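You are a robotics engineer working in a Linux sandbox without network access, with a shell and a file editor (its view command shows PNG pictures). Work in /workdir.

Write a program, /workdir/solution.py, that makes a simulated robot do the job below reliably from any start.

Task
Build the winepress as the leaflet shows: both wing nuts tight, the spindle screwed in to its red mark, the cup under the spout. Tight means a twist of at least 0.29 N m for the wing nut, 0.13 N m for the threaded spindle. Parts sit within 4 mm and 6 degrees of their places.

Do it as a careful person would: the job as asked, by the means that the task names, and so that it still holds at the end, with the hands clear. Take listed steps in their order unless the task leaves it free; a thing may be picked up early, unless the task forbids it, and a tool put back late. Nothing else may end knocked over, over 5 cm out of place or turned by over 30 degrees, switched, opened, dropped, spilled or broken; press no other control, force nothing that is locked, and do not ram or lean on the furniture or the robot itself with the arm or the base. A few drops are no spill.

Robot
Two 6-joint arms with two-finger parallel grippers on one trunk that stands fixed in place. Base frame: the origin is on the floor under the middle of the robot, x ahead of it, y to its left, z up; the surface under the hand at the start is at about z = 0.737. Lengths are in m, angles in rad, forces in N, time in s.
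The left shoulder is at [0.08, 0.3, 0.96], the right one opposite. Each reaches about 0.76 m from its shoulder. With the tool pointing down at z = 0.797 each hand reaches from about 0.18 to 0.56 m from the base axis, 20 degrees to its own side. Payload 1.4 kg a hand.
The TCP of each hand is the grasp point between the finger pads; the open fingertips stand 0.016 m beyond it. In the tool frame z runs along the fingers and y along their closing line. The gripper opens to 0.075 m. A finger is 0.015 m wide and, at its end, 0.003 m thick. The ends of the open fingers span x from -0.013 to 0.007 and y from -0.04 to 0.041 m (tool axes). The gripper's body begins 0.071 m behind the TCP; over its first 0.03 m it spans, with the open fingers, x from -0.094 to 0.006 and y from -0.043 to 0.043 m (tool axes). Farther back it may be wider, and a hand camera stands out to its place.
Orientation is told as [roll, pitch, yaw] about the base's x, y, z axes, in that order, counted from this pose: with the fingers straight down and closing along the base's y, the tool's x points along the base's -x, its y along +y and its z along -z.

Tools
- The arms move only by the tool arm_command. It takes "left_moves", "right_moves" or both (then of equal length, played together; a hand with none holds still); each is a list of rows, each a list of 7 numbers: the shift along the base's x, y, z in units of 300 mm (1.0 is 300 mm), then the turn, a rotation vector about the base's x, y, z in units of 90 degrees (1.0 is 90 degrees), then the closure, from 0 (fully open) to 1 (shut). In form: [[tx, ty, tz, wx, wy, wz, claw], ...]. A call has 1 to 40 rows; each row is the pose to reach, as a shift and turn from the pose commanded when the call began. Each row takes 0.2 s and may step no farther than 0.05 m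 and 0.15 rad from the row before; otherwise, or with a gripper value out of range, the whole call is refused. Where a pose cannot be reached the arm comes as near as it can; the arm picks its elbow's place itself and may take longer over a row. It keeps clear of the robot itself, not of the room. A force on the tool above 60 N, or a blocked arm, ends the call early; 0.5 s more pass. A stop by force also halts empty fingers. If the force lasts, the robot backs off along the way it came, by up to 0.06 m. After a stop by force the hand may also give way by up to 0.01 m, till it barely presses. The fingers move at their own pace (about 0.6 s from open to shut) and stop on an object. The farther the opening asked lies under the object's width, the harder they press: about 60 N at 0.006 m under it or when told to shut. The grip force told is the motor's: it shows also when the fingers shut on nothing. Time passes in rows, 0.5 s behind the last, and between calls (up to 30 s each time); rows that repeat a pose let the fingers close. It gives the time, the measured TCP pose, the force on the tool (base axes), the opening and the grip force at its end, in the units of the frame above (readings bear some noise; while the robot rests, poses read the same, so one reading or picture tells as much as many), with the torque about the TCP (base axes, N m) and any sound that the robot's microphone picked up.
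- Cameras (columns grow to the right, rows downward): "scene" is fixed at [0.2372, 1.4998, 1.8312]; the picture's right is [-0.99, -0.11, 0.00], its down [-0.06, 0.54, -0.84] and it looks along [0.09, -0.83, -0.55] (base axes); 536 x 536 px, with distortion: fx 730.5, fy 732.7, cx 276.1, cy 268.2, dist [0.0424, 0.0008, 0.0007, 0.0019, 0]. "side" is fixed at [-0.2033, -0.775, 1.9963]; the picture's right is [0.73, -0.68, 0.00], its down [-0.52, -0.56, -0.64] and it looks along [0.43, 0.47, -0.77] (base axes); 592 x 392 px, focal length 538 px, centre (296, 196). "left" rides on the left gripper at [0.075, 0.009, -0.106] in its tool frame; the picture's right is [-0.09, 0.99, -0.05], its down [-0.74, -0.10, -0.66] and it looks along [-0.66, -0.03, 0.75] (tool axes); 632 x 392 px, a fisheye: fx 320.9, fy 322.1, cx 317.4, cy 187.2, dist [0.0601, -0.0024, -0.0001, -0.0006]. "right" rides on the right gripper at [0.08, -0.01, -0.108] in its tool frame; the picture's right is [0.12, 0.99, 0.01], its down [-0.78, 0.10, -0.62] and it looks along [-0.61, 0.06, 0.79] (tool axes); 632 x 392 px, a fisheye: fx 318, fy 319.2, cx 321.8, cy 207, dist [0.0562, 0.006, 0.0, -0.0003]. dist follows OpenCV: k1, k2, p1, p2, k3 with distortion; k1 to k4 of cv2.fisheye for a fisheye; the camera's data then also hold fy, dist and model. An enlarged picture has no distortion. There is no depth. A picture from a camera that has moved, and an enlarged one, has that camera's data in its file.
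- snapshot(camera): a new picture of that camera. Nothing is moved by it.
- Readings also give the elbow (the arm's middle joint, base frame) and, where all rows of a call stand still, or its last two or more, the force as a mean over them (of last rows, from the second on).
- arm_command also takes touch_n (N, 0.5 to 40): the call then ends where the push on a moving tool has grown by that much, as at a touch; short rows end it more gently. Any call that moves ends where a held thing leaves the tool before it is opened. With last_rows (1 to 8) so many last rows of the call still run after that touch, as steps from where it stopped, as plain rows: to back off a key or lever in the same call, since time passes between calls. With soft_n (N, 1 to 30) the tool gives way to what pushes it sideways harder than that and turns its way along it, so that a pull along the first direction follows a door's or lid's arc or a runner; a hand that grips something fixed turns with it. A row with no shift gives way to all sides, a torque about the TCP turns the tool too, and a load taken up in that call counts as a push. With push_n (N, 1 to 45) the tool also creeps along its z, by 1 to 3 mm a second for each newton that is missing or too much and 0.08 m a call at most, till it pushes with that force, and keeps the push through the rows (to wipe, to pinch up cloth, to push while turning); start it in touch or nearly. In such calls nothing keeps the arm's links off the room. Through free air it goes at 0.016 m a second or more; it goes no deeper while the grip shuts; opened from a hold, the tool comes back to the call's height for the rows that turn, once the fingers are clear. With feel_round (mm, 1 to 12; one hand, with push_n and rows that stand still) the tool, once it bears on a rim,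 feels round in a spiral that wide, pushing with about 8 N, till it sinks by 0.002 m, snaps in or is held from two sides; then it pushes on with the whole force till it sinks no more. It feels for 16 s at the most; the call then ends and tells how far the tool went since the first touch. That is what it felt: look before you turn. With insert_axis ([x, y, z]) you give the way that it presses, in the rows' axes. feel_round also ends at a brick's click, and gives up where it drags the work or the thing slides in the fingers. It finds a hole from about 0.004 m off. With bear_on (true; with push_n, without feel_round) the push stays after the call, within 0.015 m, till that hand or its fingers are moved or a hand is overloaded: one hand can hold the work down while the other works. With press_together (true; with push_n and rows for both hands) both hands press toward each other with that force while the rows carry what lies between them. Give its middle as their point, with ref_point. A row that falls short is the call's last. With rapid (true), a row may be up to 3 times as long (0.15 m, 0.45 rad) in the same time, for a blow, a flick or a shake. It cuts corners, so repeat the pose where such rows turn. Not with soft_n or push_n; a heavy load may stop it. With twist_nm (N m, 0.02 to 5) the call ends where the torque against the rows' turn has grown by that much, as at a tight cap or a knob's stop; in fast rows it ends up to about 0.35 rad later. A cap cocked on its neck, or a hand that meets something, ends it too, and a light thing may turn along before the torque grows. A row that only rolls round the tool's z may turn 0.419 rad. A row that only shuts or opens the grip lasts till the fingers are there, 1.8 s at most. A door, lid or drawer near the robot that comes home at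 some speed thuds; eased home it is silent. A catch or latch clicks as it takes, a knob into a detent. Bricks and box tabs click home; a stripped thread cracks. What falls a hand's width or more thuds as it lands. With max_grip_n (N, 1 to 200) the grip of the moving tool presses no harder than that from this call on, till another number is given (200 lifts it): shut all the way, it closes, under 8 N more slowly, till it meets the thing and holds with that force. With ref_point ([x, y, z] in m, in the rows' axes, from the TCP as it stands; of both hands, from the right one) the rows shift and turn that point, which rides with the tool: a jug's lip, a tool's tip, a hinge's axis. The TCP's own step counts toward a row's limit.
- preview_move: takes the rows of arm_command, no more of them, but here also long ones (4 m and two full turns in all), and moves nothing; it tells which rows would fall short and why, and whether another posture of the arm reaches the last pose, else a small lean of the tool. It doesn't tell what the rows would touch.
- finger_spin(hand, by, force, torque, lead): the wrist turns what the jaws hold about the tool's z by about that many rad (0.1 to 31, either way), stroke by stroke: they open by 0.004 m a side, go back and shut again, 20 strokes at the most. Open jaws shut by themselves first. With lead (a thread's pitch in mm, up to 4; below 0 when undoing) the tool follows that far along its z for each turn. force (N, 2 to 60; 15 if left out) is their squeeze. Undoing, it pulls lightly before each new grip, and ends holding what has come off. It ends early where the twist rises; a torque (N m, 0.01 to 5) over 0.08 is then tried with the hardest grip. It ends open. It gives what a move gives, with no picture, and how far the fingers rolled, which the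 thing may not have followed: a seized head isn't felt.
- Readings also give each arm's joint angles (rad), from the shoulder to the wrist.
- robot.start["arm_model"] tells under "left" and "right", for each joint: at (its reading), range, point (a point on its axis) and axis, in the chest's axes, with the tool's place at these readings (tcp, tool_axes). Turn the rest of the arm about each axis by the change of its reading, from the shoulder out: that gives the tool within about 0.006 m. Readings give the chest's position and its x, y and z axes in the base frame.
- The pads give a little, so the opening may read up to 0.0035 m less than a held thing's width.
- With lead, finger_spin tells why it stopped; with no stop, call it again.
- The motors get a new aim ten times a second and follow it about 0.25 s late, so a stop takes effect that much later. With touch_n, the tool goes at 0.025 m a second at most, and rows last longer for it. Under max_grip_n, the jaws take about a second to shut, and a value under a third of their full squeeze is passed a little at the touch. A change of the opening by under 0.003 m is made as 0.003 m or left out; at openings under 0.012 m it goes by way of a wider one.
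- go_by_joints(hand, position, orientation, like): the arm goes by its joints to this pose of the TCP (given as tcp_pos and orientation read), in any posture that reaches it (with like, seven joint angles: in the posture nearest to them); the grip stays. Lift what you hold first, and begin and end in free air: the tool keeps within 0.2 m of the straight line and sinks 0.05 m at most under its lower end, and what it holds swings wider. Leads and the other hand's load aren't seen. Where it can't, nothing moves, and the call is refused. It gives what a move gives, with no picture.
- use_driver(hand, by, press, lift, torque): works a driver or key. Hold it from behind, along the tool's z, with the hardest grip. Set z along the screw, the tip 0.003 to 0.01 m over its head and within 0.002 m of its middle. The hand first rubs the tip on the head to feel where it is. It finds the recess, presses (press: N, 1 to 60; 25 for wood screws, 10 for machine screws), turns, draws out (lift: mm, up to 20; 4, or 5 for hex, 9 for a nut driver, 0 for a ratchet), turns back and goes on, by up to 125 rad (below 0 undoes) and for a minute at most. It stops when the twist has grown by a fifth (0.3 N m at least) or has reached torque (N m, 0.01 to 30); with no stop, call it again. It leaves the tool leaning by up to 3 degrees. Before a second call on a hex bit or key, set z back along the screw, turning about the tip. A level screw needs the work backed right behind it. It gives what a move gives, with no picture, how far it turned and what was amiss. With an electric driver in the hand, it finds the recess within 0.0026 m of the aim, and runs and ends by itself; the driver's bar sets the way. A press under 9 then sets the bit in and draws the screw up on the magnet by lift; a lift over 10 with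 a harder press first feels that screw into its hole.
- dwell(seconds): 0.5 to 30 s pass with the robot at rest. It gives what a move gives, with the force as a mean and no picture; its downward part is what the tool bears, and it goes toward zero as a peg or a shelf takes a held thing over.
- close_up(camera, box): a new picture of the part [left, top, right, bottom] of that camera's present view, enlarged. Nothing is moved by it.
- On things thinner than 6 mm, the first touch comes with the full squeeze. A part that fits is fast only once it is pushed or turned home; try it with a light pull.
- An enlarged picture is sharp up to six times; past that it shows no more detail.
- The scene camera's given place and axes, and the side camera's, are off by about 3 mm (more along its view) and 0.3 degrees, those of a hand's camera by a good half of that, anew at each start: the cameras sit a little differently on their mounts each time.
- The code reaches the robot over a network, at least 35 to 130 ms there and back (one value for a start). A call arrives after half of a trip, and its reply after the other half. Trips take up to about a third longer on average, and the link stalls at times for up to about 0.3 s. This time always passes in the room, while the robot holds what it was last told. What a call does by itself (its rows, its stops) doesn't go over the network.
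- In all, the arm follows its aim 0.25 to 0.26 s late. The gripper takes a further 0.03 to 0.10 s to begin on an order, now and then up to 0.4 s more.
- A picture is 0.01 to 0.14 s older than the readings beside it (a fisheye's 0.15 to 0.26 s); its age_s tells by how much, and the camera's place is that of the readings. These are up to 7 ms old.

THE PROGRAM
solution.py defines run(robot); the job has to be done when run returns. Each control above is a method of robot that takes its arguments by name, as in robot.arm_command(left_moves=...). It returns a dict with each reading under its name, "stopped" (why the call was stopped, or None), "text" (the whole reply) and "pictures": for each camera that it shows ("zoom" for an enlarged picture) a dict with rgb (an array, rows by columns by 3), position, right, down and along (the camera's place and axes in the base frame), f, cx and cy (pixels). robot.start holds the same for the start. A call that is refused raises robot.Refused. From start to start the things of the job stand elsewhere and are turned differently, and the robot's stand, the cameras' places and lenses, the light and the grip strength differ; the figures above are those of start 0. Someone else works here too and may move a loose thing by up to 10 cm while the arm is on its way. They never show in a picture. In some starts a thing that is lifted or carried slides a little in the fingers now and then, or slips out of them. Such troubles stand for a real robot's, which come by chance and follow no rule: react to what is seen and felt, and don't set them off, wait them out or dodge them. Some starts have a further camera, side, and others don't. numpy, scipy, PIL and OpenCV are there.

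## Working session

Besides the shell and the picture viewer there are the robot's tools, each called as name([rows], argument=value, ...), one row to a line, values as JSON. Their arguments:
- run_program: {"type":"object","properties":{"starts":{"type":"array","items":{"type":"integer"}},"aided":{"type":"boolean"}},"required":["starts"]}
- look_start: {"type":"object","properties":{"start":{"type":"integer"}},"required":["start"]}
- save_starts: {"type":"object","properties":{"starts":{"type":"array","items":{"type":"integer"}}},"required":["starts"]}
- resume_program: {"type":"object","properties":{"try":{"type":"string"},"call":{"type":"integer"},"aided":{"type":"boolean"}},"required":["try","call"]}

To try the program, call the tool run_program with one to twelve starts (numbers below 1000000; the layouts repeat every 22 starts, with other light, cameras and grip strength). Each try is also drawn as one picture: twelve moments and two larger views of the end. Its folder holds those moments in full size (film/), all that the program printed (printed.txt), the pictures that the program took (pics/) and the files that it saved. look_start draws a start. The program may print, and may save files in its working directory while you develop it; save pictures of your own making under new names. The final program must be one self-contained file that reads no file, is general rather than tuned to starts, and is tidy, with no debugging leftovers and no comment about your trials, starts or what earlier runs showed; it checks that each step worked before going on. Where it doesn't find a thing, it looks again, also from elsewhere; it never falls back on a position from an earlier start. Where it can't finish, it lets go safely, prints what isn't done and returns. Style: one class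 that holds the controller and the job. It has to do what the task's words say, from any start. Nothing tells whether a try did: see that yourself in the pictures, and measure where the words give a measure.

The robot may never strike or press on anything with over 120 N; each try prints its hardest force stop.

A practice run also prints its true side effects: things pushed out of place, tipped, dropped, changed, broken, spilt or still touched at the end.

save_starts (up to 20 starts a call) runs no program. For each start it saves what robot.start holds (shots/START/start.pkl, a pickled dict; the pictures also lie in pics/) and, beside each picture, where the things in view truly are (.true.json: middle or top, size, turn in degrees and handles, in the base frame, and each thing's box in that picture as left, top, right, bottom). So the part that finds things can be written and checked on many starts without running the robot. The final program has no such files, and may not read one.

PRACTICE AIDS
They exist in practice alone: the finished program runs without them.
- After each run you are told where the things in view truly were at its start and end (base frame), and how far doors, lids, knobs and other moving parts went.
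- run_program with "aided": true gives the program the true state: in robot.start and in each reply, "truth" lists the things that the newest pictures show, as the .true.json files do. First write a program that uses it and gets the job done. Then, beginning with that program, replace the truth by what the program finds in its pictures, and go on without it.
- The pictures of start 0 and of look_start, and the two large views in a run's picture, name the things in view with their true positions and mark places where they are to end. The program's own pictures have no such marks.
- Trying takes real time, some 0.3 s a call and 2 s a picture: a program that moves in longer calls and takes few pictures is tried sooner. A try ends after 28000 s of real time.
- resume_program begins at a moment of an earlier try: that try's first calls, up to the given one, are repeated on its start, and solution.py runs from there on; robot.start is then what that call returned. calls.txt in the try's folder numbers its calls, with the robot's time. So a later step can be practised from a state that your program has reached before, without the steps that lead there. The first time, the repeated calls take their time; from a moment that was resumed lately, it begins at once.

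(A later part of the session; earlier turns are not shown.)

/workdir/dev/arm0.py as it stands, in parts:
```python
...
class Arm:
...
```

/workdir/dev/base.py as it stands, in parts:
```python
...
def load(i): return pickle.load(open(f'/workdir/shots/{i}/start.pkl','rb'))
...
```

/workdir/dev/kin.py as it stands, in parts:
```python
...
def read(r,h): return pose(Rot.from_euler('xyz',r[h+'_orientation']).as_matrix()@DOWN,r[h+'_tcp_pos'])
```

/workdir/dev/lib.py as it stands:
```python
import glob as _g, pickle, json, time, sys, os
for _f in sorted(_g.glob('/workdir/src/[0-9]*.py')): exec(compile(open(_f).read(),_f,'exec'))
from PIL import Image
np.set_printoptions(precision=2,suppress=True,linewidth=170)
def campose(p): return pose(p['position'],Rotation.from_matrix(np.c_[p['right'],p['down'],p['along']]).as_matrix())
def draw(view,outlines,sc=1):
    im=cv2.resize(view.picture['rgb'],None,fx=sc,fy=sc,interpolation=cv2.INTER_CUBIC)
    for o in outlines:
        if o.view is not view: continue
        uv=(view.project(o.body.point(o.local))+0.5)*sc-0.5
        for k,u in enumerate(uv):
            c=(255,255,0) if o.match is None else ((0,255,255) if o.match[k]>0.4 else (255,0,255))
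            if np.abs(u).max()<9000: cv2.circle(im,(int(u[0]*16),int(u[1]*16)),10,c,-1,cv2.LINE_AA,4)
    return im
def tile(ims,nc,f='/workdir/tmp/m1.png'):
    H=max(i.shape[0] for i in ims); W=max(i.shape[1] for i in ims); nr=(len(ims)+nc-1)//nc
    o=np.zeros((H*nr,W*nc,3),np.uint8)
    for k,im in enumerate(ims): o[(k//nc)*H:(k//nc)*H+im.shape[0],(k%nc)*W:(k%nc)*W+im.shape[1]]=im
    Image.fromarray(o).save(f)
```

View /workdir/start0/pics/000_scene.png

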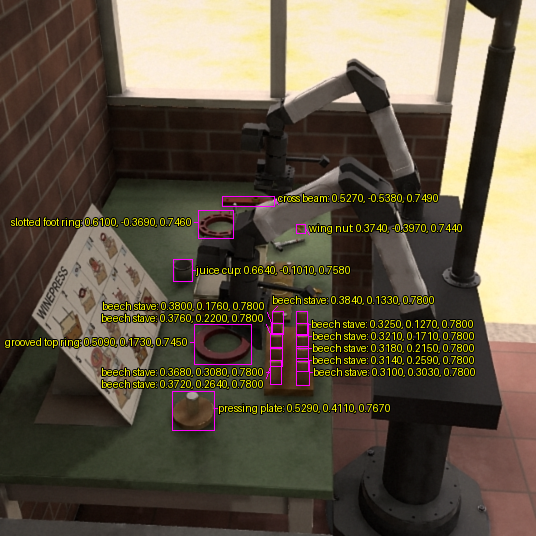

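View /workdir/start0/pics/000_side.png

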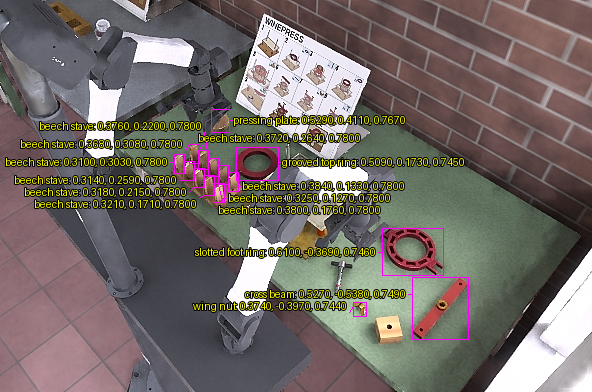

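```bash
cd /workdir && cat solution.py && cat dev/base.py && ls runs/00*/ runs/005_start4/pics | head -120 && cat shots/4/pics/000_scene.true.json | head -c 3000
```

```text
import numpy as np, cv2, pickle, json, glob
from scipy.spatial.transform import Rotation as Rot
def load(i): return pickle.load(open(f'/workdir/shots/{i}/start.pkl','rb'))
def truth(i):
    seen={}
    for f in glob.glob(f'/workdir/shots/{i}/pics/*.true.json'):
        for t in json.load(open(f))['things']:
            seen[(t['name'],tuple(t['centre']))]=t
    return list(seen.values())
def proj(p,X):
    R=np.array([p['right'],p['down'],p['along']]); Y=(X-p['position'])@R.T
    x=Y[...,0]/Y[...,2]; y=Y[...,1]/Y[...,2]; m=p.get('model')
    if m=='fisheye':
        r=np.hypot(Y[...,0],Y[...,1])+1e-12; th=np.arctan2(r,Y[...,2]); k=p['dist']; t2=th*th
        td=th*(1+t2*(k[0]+t2*(k[1]+t2*(k[2]+t2*k[3])))); x=Y[...,0]/r*td; y=Y[...,1]/r*td
    elif m=='radial':
        k1,k2,p1,p2,k3=p['dist']; r2=x*x+y*y; g=1+r2*(k1+r2*(k2+r2*k3))
        x,y=x*g+2*p1*x*y+p2*(r2+2*x*x),y*g+p1*(r2+2*y*y)+2*p2*x*y
    return np.stack([p['f']*x+p['cx'],p.get('fy',p['f'])*y+p['cy']],-1)
import numpy as np
from scipy.spatial.transform import Rotation as Rot
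def rot(v):
    v=np.asarray(v,float); a=np.linalg.norm(v)
    if a<1e-12: return np.eye(3)
    x,y,z=v/a; K=np.array([[0,-z,y],[z,0,-x],[-y,x,0]])
    return np.eye(3)+np.sin(a)*K+(1-np.cos(a))*K@K
def logr(R): return Rot.from_matrix(R).as_rotvec()
def pose(R,p):
    T=np.eye(4); T[:3,:3]=R; T[:3,3]=p; return T
DOWN=np.diag([-1.,1,-1])
IDX=[0,1,3,4,5,6]
class Kin:
    def __init__(s,start,hand):
        m=start['arm_model'][hand]; c=np.array(start['chest position'])
        s.at=np.array(m['at'])[IDX]; s.rng=np.array(m['range'])[IDX]
        s.pt=np.array(m['point'])[IDX]+c; s.ax=np.array(m['axis'])[IDX]; s.ax/=np.linalg.norm(s.ax,axis=1)[:,None]
        s.T0=pose(Rot.from_matrix(np.array(m['tool_axes']).T).as_matrix(),np.array(m['tcp'])+c)
    def chain(s,q):
        T=np.eye(4); P=[];A=[]
        for i in range(6):
            P.append(T[:3,:3]@s.pt[i]+T[:3,3]); A.append(T[:3,:3]@s.ax[i])
            R=rot(s.ax[i]*(q[i]-s.at[i])); T=T@pose(R,s.pt[i]-R@s.pt[i])
        return T@s.T0,np.array(P),np.array(A)
    def fk(s,q): return s.chain(q)[0]
    def ik(s,T,q=None):
        q=s.at.copy() if q is None else q.copy()
        for it in range(60):
            F,P,A=s.chain(q); e=np.r_[T[:3,3]-F[:3,3],0.2*logr(T[:3,:3]@F[:3,:3].T)]
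            if np.linalg.norm(e)<1e-5: break
            J=np.vstack([np.cross(A,F[:3,3]-P).T,0.2*A.T]); d=np.linalg.solve(J.T@J+1e-4*np.eye(6),J.T@e)
            q=np.clip(q+d*min(1,0.4/np.abs(d).max()),s.rng[:,0],s.rng[:,1])
        return q,np.linalg.norm(e)
def tool(az,tilt,roll=0):
    return rot([0,0,az])@rot([0,-tilt,0])@DOWN@rot([0,0,roll])
def read(r,h): return pose(Rot.from_euler('xyz',r[h+'_orientation']).as_matrix()@DOWN,r[h+'_tcp_pos'])
import pickle, time
class Arm:
    def __init__(s,robot,h):
        s.robot=robot; s.h=h; s.k=Kin(robot.start,h); s.cmd=read(robot.start,h); s.q=s.k.at.copy()
    def go(s,T,step=0.03,hold=1,**kw):
        dp=T[:3,3]-s.cmd[:3,3]; w=logr(T[:3,:3]@s.cmd[:3,:3].T)
        n=int(max(np.linalg.norm(dp)/step,np.linalg.norm(w)/(step*4)))+1
        rows=[list(np.r_[dp*a/0.3,w*a/(np.pi/2),0]) for a in list(np.arange(1,n+1)/n)+[1]*hold]
        t=time.time()
        r=s.robot.arm_command(**{s.h+'_moves':rows},**kw); s.cmd=T.copy()
        s.q,e=s.k.ik(T,s.q); M=read(r,s.h); q=np.array(r[s.h+'_joint angles'])[IDX]; F=s.k.fk(q)
        print(s.h[0],f'{time.time()-t:.1f}s',r['stopped'],list(r['pictures']),'err',((M[:3,3]-T[:3,3])*1e3).round(1),'dq',((q-s.q)*1e3).round(0),'fk',((F[:3,3]-M[:3,3])*1e3).round(1),(logr(F[:3,:3]@M[:3,:3].T)*1e3).round(0),r[s.h+'_wrist_force'],f'ik {e:.4f}')
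        return r

def zoom(robot,cam,p,X,rad):
    uv=proj(p,np.array(X,float)); d=np.linalg.norm(np.array(X)-p['position']); r=rad*p['f']/d
    H,W=p['rgb'].shape[:2]
    b=[max(0,uv[0]-r),max(0,uv[1]-r),min(W,uv[0]+r),min(H,uv[1]+r)]
    z=robot.close_up(camera=cam,box=[float(a) for a in b]); print(cam,np.round(b),z['text'],{k:np.round(v,3).tolist() for k,v in z['pictures']['zoom'].items() if k in('f','cx','cy','along')},z['pictures']['zoom']['rgb'].shape, p['along'])
    return z['pictures']['zoom']
def run(robot):
    np.set_printoptions(suppress=True,linewidth=200,precision=1)
    A=Arm(robot,'left'); rad=np.radians
    A.go(pose(tool(0,rad(20)),[0.42,0.25,1.02]))
    T=pose(tool(rad(-20),rad(45)),[0.55,0.03,1.0]); A.go(T); q0=A.q.copy()
    def play(qs,lab):
        rows=[]
        for q in qs:
            F=A.k.fk(q); rows.append(list(np.r_[(F[:3,3]-A.cmd[:3,3])/0.3,logr(F[:3,:3]@A.cmd[:3,:3].T)/(np.pi/2),0]))
        r=robot.arm_command(left_moves=rows); A.cmd=F; return show(r,lab,qs[-1])
    def show(r,lab,qc):
        M=read(r,'left'); q=np.array(r['left_joint angles'])[IDX]; qi=A.k.ik(M,q)[0]
        print(lab,r['clock'],'cmd',(qc-q0)*1e3,'q',((q-q0)*1e3).round(),'qi',(qi-q0)*1e3,'p',(M[:3,3]-T[:3,3])*1e3,r['left_wrist_force']); return qi
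    for k in range(2): show(robot.dwell(seconds=2),'dwell',q0)
    qc=q0.copy(); q=play([q0],'same')
    for k in range(6): qc=qc+(q0-q); q=play([qc,qc],'int')
    for d in (40,35,30,20,10,5,0,-5,-10,-20,-22,-24): play([q0+d*1e-3]*2,'step')
    for rep in range(2):
        play([q0+(-1)**rep*0.04]*2,'away')
        play([q0+np.array([8,14,24,24,20,24])*1e-3*(-1)**(k//2)*(1-k//2/10) for k in range(22)],'dither')
import numpy as np, cv2, pickle, json, glob
from scipy.spatial.transform import Rotation as Rot
def load(i): return pickle.load(open(f'/workdir/shots/{i}/start.pkl','rb'))
def truth(i):
    seen={}
    for f in glob.glob(f'/workdir/shots/{i}/pics/*.true.json'):
        for t in json.load(open(f))['things']:
            seen[(t['name'],tuple(t['centre']))]=t
    return list(seen.values())
def proj(p,X):
    R=np.array([p['right'],p['down'],p['along']]); Y=(X-p['position'])@R.T
    x=Y[...,0]/Y[...,2]; y=Y[...,1]/Y[...,2]; m=p.get('model')
    if m=='fisheye':
        r=np.hypot(Y[...,0],Y[...,1])+1e-12; th=np.arctan2(r,Y[...,2]); k=p['dist']; t2=th*th
        td=th*(1+t2*(k[0]+t2*(k[1]+t2*(k[2]+t2*k[3])))); x=Y[...,0]/r*td; y=Y[...,1]/r*td
    elif m=='radial':
        k1,k2,p1,p2,k3=p['dist']; r2=x*x+y*y; g=1+r2*(k1+r2*(k2+r2*k3))
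        x,y=x*g+2*p1*x*y+p2*(r2+2*x*x),y*g+p1*(r2+2*y*y)+2*p2*x*y
    return np.stack([p['f']*x+p['cx'],p.get('fy',p['f'])*y+p['cy']],-1)
runs/002_start1/:
calls.txt
film
film.png
pics
printed.txt
solution.py
z0.png
z1.png
z2.png
z3.png
z4.png
z5.png
z6.png
z7.png

runs/004_start4/:
calls.txt
film
film.png
log.pkl
pics
printed.txt
solution.py

runs/005_start4/:
calls.txt
film
film.png
gx.png
gx2.png
gy.png
gy2.png
log.pkl
pics
printed.txt
rbeam.png
rcup.png
rfoot.png
rnut.png
rnutb.png
rspindle.png
scenebeam.png
scenecup.png
scenefoot.png
sceneplate.png
scenepostL.png
scenepostR.png
scenepress.png
scenerack.png
scenespout.png
scenetop.png
sidebeam.png
sidecup.png
sidefoot.png
sideplate.png
sidepostL.png
sidepostR.png
sidepress.png
siderack.png
sidespout.png
sidetop.png
solution.py
wbeam.png
wcup.png
wfoot.png
wnut.png
wnutb.png
wspindle.png

runs/005_start4/pics:
000_left.json
000_left.png
000_right.json
000_right.png
000_scene.json
000_scene.png
000_side.json
000_side.png
003_zoom.json
003_zoom.png
004_zoom.json
004_zoom.png
007_zoom.json
007_zoom.png
008_zoom.json
008_zoom.png
012_zoom.json
012_zoom.png
013_zoom.json
013_zoom.png
014_zoom.json
014_zoom.png
015_zoom.json
015_zoom.png
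016_zoom.json
016_zoom.png
017_zoom.json
017_zoom.png
018_zoom.json
018_zoom.png
019_zoom.json
019_zoom.png
020_zoom.json
020_zoom.png
021_zoom.json
021_zoom.png
022_zoom.json
022_zoom.png
023_zoom.json
023_zoom.png
024_zoom.json
024_zoom.png
025_zoom.json
025_zoom.png
026_zoom.json
026_zoom.png
027_zoom.json
027_zoom.png
028_zoom.json
{"time_s": 0.0, "things": [{"name": "slotted foot ring", "centre": [0.787, -0.199, 0.739], "size": [0.201, 0.137, 0.018], "yaw": -124.0, "tilt": 0, "foot_top_z": [0.73, 0.748], "box": [238, 116, 330, 170]}, {"name": "beech stave", "centre": [0.385, 0.416, 0.773], "size": [0.026, 0.01, 0.075], "yaw": -163.0, "tilt": 0, "foot_top_z": [0.736, 0.811], "box": [186, 449, 204, 473]}, {"name": "beech stave", "centre": [0.398, 0.373, 0.773], "size": [0.026, 0.01, 0.075], "yaw": -163.0, "tilt": 0, "foot_top_z": [0.736, 0.811], "box": [200, 426, 218, 449]}, {"name": "beech stave", "centre": [0.411, 0.33, 0.773], "size": [0.026, 0.01, 0.075], "yaw": -163.0, "tilt": 0, "foot_top_z": [0.736, 0.811], "box": [214, 404, 232, 427]}, {"name": "beech stave", "centre": [0.424, 0.287, 0.773], "size": [0.026, 0.01, 0.075], "yaw": -163.0, "tilt": 0, "foot_top_z": [0.736, 0.811], "box": [227, 383, 244, 406]}, {"name": "beech stave", "centre": [0.436, 0.244, 0.773], "size": [0.026, 0.01, 0.075], "yaw": -163.0, "tilt": 0, "foot_top_z": [0.736, 0.811], "box": [241, 365, 256, 385]}, {"name": "beech stave", "centre": [0.442, 0.433, 0.773], "size": [0.026, 0.01, 0.075], "yaw": -163.0, "tilt": 0, "foot_top_z": [0.736, 0.811], "box": [155, 432, 175, 456]}, {"name": "beech stave", "centre": [0.455, 0.39, 0.773], "size": [0.026, 0.01, 0.075], "yaw": -163.0, "tilt": 0, "foot_top_z": [0.736, 0.811], "box": [170, 409, 189, 432]}, {"name": "beech stave", "centre": [0.468, 0.347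, 0.773], "size": [0.026, 0.01, 0.075], "yaw": -163.0, "tilt": 0, "foot_top_z": [0.736, 0.811], "box": [184, 387, 203, 411]}, {"name": "beech stave", "centre": [0.481, 0.304, 0.773], "size": [0.026, 0.01, 0.075], "yaw": -163.0, "tilt": 0, "foot_top_z": [0.736, 0.811]}, {"name": "beech stave", "centre": [0.493, 0.261, 0.773], "size": [0.026, 0.01, 0.075], "yaw": -163.0, "tilt": 0, "foot_top_z": [0.736, 0.811]}, {"name": "grooved top ring", "centre": [0.629, 0.23, 0.738], "size": [0.136, 0.136, 0.016], "yaw": 114.0, "tilt": 0, "foot_top_z": [0.73, 0.746], "box": [150, 277, 204, 343]}, {"name": "pressing plate", "centre": [0.605, 0.385, 0.76], "size": [0.088, 0.088, 0.06], "yaw": 154.0, "tilt": 0, "foot_top_z": [0.73, 0.79], "box": [106, 346, 155, 393]}, {"name": "cross beam", "centre": [0.577, -0.289, 0.742], "size": [0.215, 0.028, 0.024], "yaw": -75.0, "tilt": 0, "foot_top_z": [0.73, 0.754], "box": [354, 137, 411, 215]}, {"name": "juice cup", "centre": [0.417, -0.222, 0.751], "size": [0.052, 0.052, 0.042], "yaw": -145.0, "tilt": 0, "foot_top_z": [0.73, 0.772], "box": [408, 218, 437, 249]}, {"name": "wing nut", "centre": [0.596, -0.492, 0.737], "size": [0.041, 0.018, 0.022], "yaw": -138.0, "tilt": 98, "foot_top_z": [0.727, 0.748], "box": [427, 112, 440, 124]}]}
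```

```bash
cd /workdir && cat tmp/tile.py && python3 tmp/tile.py tmp/m1.png 3 0.8 runs/005_start4/rnut.png runs/005_start4/rnutb.png runs/005_start4/rspindle.png runs/005_start4/rbeam.png runs/005_start4/rfoot.png runs/005_start4/sidepress.png && python3 tmp/tile.py tmp/m2.png 4 0.7 runs/002_start1/z?.png
```

```text
import sys, numpy as np
from PIL import Image
out=sys.argv[1]; nc=int(sys.argv[2]); sc=float(sys.argv[3])
ims=[Image.open(f).convert('RGB') for f in sys.argv[4:]]
ims=[np.array(i.resize((int(i.width*sc),int(i.height*sc)),Image.LANCZOS)) for i in ims]
H=max(i.shape[0] for i in ims); W=max(i.shape[1] for i in ims)
nr=(len(ims)+nc-1)//nc
o=np.zeros((H*nr,W*nc,3),np.uint8)
for k,im in enumerate(ims): o[(k//nc)*H:(k//nc)*H+im.shape[0],(k%nc)*W:(k%nc)*W+im.shape[1]]=im
Image.fromarray(o).save(out)
```

View /workdir/tmp/m1.png

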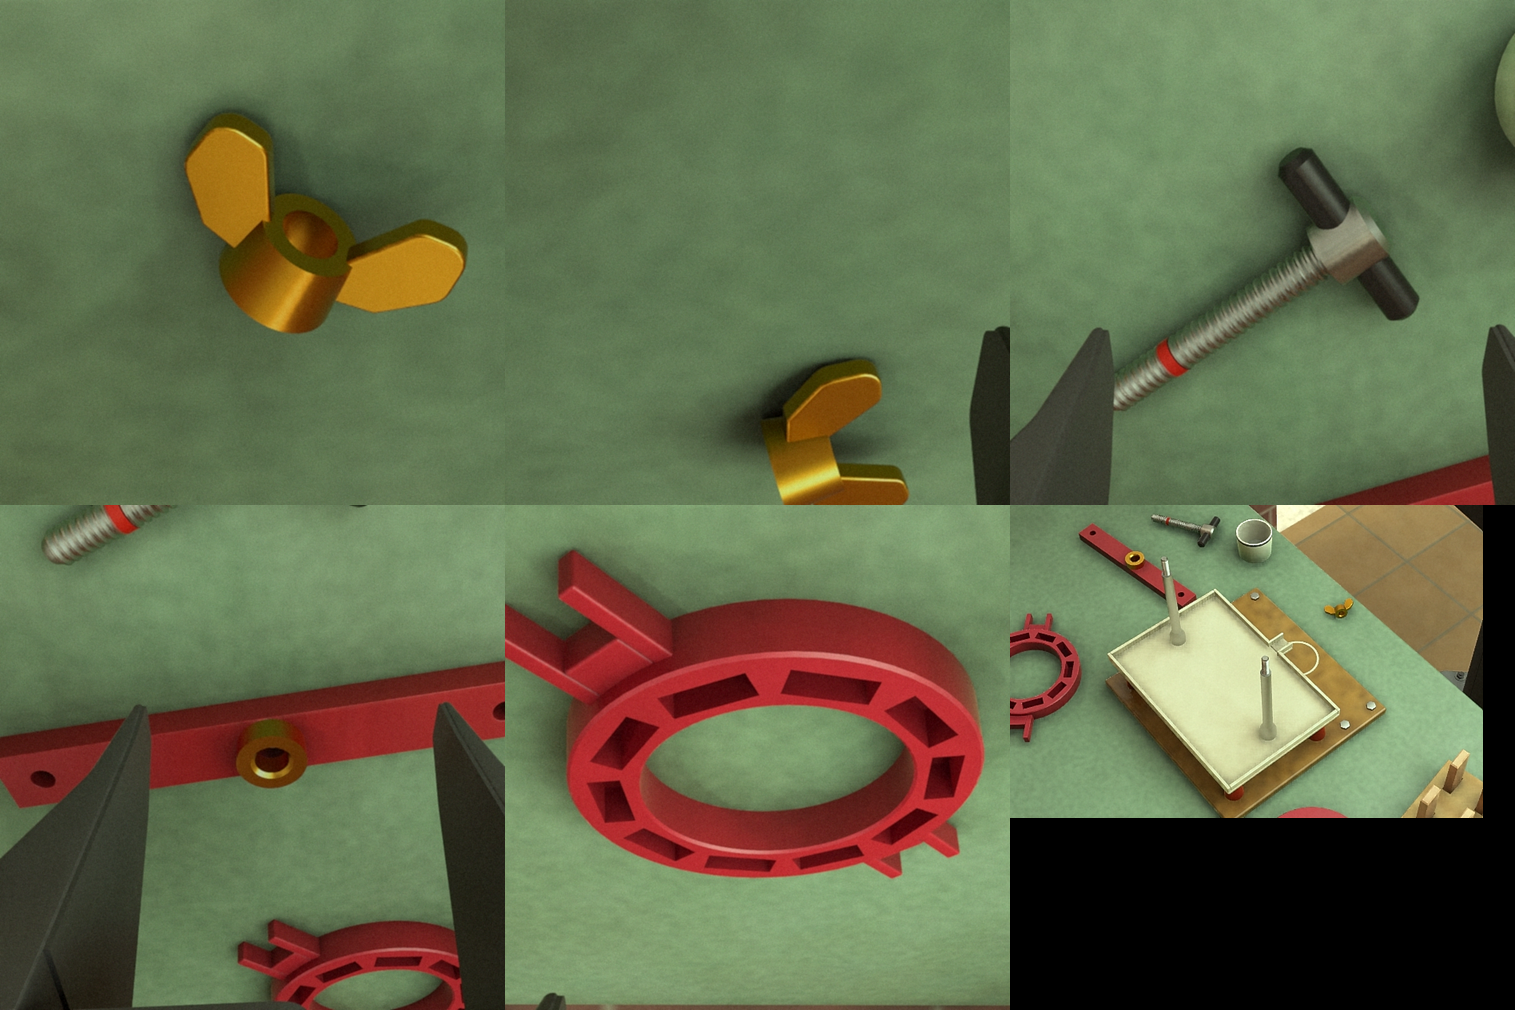

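View /workdir/tmp/m2.png

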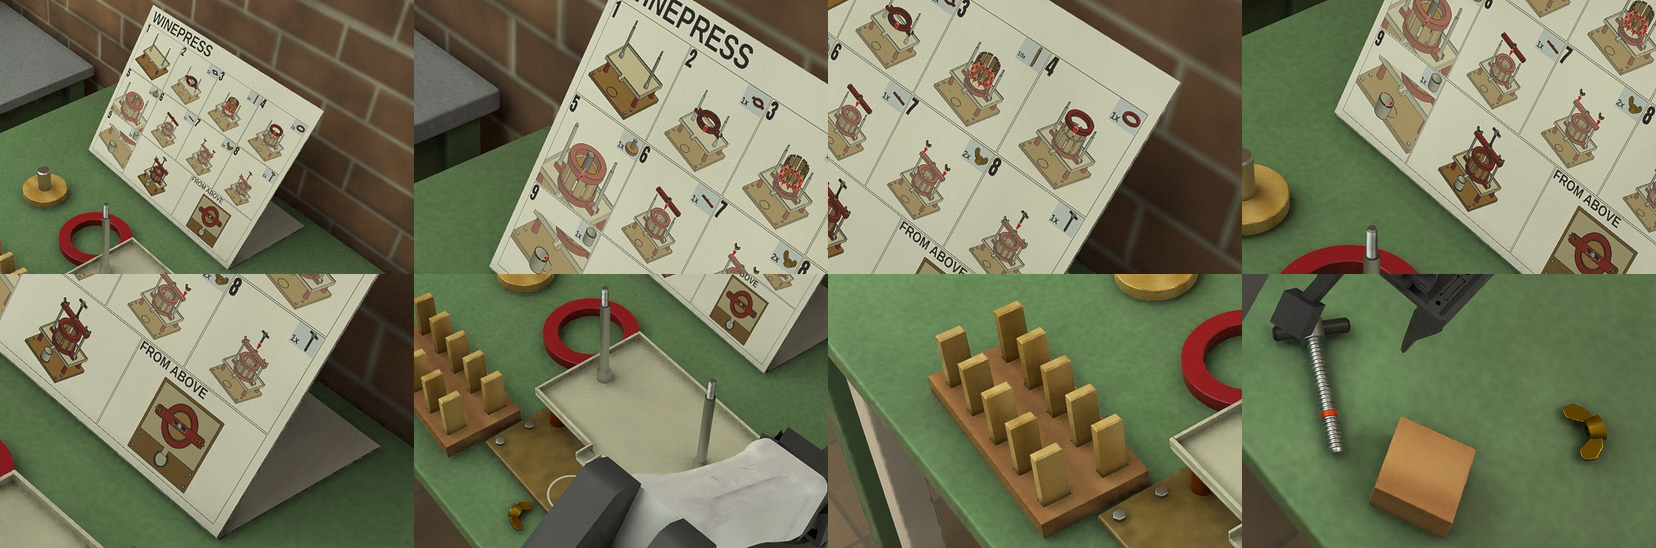

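```bash
cd /workdir && cut -c1-220 runs/006_start4/printed.txt | sed 's/ q \[[^]]*\]//' && python3 -c "
exec(open('dev/lib.py').read())
s=pickle.load(open('shots/4/start.pkl','rb'))
a=Arm('right',s); print(a.limits.T, a.base, a.joints); print(s['text'][:1500]); print(list(s))"
```

```text
l 1.2s None [] err [-0.6  0.8 -2.4] dq [ -3.  -6.  17. -14.  -4.  -9.] fk [0.2 0.1 0.1] [ 1. -0.  0.] [-0.2, 0.4, -1.0] ik 0.0000
l 1.6s None [] err [-3.   0.5  1. ] dq [ 0. -1. -8. 20. -5.  8.] fk [ 0.2 -0.4 -0. ] [-0.  1. -1.] [-2.2, 1.1, -0.8] ik 0.0000
dwell 7.0 cmd [0. 0. 0. 0. 0. 0.] qi [-0.  -2.7 -5.8 18.6 -3.4  6.3] p [-2.8  0.7  1.1] [-2.9, 0.9, -1.2]
dwell 9.6 cmd [0. 0. 0. 0. 0. 0.] qi [-0.  -2.7 -5.8 18.6 -3.4  6.3] p [-2.8  0.7  1.1] [-2.1, 1.3, -1.0]
same 10.4 cmd [0. 0. 0. 0. 0. 0.] qi [ 0.1 -2.4 -6.2 18.8 -3.3  6.4] p [-2.8  0.6  1.1] [-3.3, 1.7, -0.9]
int 11.3 cmd [ -0.1   2.4   6.2 -18.8   3.3  -6.4] qi [-0.7 -0.7  4.1 -2.9  0.9  6. ] p [ 0.   0.3 -0.8] [1.8, -0.5, 1.4]
int 12.3 cmd [  0.5   3.1   2.1 -15.9   2.4 -12.4] qi [ 2.1  0.9 -3.6 -7.9  1.5 -1.2] p [ 1.5 -1.9  2. ] [-3.4, 1.8, 0.0]
int 13.3 cmd [ -1.6   2.2   5.7  -8.    0.9 -11.2] qi [-0.9 -1.4  4.9 -9.   0.7 -2.7] p [1.1 0.2 0.1] [1.4, -0.5, 0.8]
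int 14.3 cmd [-0.7  3.6  0.8  1.   0.2 -8.5] qi [-0.7 -0.7  1.  -7.9 -0.2 -2.1] p [ 1.4 -0.3  1.1] [-2.1, 1.4, -0.5]
int 15.3 cmd [ 0.   4.3 -0.1  8.9  0.4 -6.4] qi [-0.7 -0.7  0.6 -0.4  0.2 -2. ] p [0.2 0.5 0.2] [-1.9, -0.1, -0.2]
int 16.3 cmd [ 0.7  5.  -0.7  9.3  0.2 -4.4] qi [-0.7 -0.9  1.8  0.2 -2.4 -3.1] p [-0.3  0.3 -0.3] [0.3, -0.4, 0.3]
step 17.4 cmd [40. 40. 40. 40. 40. 40.] qi [38.1 29.7 56.4 22.2 32.3 25. ] p [-21.1  -6.7 -39.5] [-0.5, -0.2, -0.1]
step 18.4 cmd [35. 35. 35. 35. 35. 35.] qi [36.4 33.8 33.9 27.7 33.7 27.5] p [-17.6  -7.7 -34. ] [-3.7, 2.0, -0.9]
step 19.4 cmd [30. 30. 30. 30. 30. 30.] qi [31.2 33.9 25.5 31.9 32.8 27.5] p [-15.5  -5.8 -31.4] [-1.4, 1.3, -1.3]
step 20.4 cmd [20. 20. 20. 20. 20. 20.] qi [21.6 30.3 11.  28.6 27.  25.8] p [-10.3  -3.9 -23.8] [2.4, -2.1, -1.0]
step 21.4 cmd [10. 10. 10. 10. 10. 10.] qi [14.  24.6 -7.9 30.8 21.5 23. ] p [ -6.   -2.5 -14. ] [0.1, 0.1, -0.6]
step 22.4 cmd [5. 5. 5. 5. 5. 5.] qi [ 7.5 16.3 -6.9 24.4 12.3 11.3] p [-4.  -0.7 -9.2] [0.8, -1.3, -0.9]
step 23.4 cmd [0. 0. 0. 0. 0. 0.] qi [ 0.3  7.9 -4.8  6.5  7.   6.5] p [ 0.2  0.7 -3.2] [2.5, -2.5, 1.0]
step 24.4 cmd [-5. -5. -5. -5. -5. -5.] qi [ -1.8   7.8 -12.4   7.1   7.4   4. ] p [ 1.9  1.3 -0.3] [0.4, 0.1, -0.2]
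step 25.4 cmd [-10. -10. -10. -10. -10. -10.] qi [-6.9 -1.2 -9.4  0.1  1.7  0.9] p [3.3 2.8 4.3] [1.0, 0.2, -1.1]
step 26.6 cmd [-20. -20. -20. -20. -20. -20.] qi [-20.7 -15.3 -16.6  -9.5 -17.8  -9.9] p [ 7.8  6.  15.9] [2.0, -0.9, 0.2]
step 27.6 cmd [-22. -22. -22. -22. -22. -22.] qi [-21.7 -17.3 -18.4 -10.6 -17.  -11.2] p [ 8.5  6.5 17.9] [-0.3, -0.5, -1.0]
step 28.5 cmd [-24. -24. -24. -24. -24. -24.] qi [-23.4 -18.5 -27.3 -10.7 -18.  -13.6] p [10.1  6.6 22.1] [4.4, -2.4, 0.7]
Traceback (most recent call last):
  File "solution.py", line 94, in run
    play([q0+(-1)**rep*0.04]*2,'away')
    ~~~~^^^^^^^^^^^^^^^^^^^^^^^^^^^^^^
  File "solution.py", line 85, in play
    r=robot.arm_command(left_moves=rows); A.cmd=F; return show(r,lab,qs[-1])
Refused: row 1 steps farther than a row can; nothing moved
[[-1.9  -1.54  0.36 -1.54 -1.54 -2.06]
 [ 1.9   2.06  3.05  1.54  1.54  2.06]] [ 0.06 -0.3   0.96] [ 0.    0.47  1.62  1.04  0.   -0.01]
clock: 0.0
left_tcp_pos: [0.3999, 0.2989, 0.8846]
left_orientation: [-0.009, -0.006, -0.011]
left_wrist_force: [-0.7, 0.2, -0.4]
left_ft_torque: [0.0, 0.0, -0.05]
left_width: 0.0749
left_grasp_force: 0.1
left_joint angles: [0.0, 0.471, 0.0, 1.621, 1.044, 1.562, -0.01]
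left_elbow: [0.1999, 0.3001, 1.1948]
right_tcp_pos: [0.4001, -0.3003, 0.8842]
right_orientation: [-0.002, -0.007, 0.011]
right_wrist_force: [-0.3, -0.1, 1.0]
right_ft_torque: [0.02, -0.03, -0.04]
right_width: 0.0749
right_grasp_force: 0.1
right_joint angles: [0.002, 0.471, 0.0, 1.621, 1.04, 1.573, -0.009]
right_elbow: [0.1999, -0.2999, 1.1949]
chest position: [-0.0, 0.0, 0.9602]
chest axes: [[1.0, 0.0, 0.0], [0.0, 1.0, 0.0], [0.0, 0.0, 1.0]]
['stopped', 'text', 'clock', 'left_tcp_pos', 'left_orientation', 'left_wrist_force', 'left_ft_torque', 'left_width', 'left_grasp_force', 'left_joint angles', 'left_elbow', 'right_tcp_pos', 'right_orientation', 'right_wrist_force', 'right_ft_torque', 'right_width', 'right_grasp_force', 'right_joint angles', 'right_elbow', 'chest position', 'chest axes', 'pictures', 'arm_model']
```

```bash
cd /workdir && head -8 runs/005_start4/calls.txt | cut -c1-200; python3 -c "
import pickle,numpy as np
np.set_printoptions(precision=4,suppress=True)
d=pickle.load(open('dev/dims2.pkl','rb')); print(type(d), len(d))
for x in (d if not isinstance(d,dict) else [d]):
    print(type(x), list(x)[:80] if hasattr(x,'keys') else x)
"; sed -n 1,60p dev/fit2.py | cut -c1-220
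```

```text
1 2.0 s arm_command
2 4.8 s arm_command
3 4.9 s close_up
4 5.0 s close_up
5 8.6 s arm_command
6 8.7 s close_up
7 8.8 s close_up
8 12.3 s arm_command
import io,contextlib
with contextlib.redirect_stdout(io.StringIO()): from handfit import *
sc=lambda v:scene(v)+([v.carrier] if v.carrier.shape else [])
pairs2=list(pairs)
pr={b:spread(np.array([1,1,.01]),np.array([.01,.01,3])) if n!='spindle' else spread(5,3) for n,b in B.items()}
pr.update({c:spread(3,.3) for c in cams.values()})
for k,v in enumerate(HV):
    if k!=14: pairs2+=[(v,B[n]) for n in ('press','top','rack','plate','beam')]; pr[v.carrier]=spread(5,2)
ZV={}
for n in ('spindle','cup','beam','foot','nut'):
    p=o['w'+n]; m=HV[-1].mount; hand=Body('hand',G,nudged(campose(p)@inv(m),np.r_[0,0,0,0,-1.2*DEG,4*DEG])); v=View(p,hand,m); z=ZV[n]=View(o['r'+n],hand,m)
    if n=='nut': break
    out,C=fit([(v,b) for b in B.values()],{hand:spread(4,1)},sc,0.008)
    out,C=fit([(v,b) for b in B.values()]+[(z,B[n])],{hand:spread(4,1)},sc,0.003)
    pairs2+=[(z,B[n])]+[(v,b) for b in B.values() if norm(b.at-v.eye)<0.3]; pr[hand]=spread(5,2)
out=dimfit(pairs2,pr,list(B),[.002,.002,.001,.001,.0007],scene=sc)
v=ZV['nut']; d=v.rays(np.array([[340.,360]]))[0]; X=v.eye+d*(Z+.009-v.eye[2])/d[2]
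N=Body('nut',nut(D['nut']),pose(X)@turn(z=(-138-90)*DEG)@turn(y=98*DEG)@turn(z=PI/2)); s2=lambda v:[N,table]
print(align(v,[N],N,spread(np.array([3,.1,3]),np.array([.1,8,.1])),s2(v)))
fit([(v,N)],{N:spread(np.array([3,.1,3]),np.array([.1,8,.1]))},s2,0.003)
o2=dimfit([(v,N)],{N:spread(np.array([3,.01,3]),np.array([2,8,2]))},['nut'],[.002,.002,.002,.001,.001,.001,.0005,.0005],scene=s2)
pickle.dump((D,{n:b.local for n,b in {**B,**cams}.items()}),open('dims2.pkl','wb'))
gp=[]; pg={}
for n in ('gx','gy'):
    b=Body('grip',G,o[n]['T'].copy()); pg[b]=spread(4,.5)
    gp+=[(View(o[m],cams['side'],np.eye(4)),b) for m in (n,n+'2')]
own={id(v):b for v,b in gp}; s3=lambda v:[own[id(v)]]
o3,_=fit(gp,pg,s3,0.008)
tile([draw(ZV['nut'],o2),draw(ZV['spindle'],out),draw(ZV['foot'],out),draw(gp[1][0],o3),draw(gp[3][0],o3),draw(HV[0],[Outline(HV[0],HV[0].carrier,[HV[0].carrier])])],3)Traceback (most recent call last):
  File "<string>", line 4, in <module>
    d=pickle.load(open('dev/dims2.pkl','rb')); print(type(d), len(d))
ModuleNotFoundError: No module named 'dims'
```

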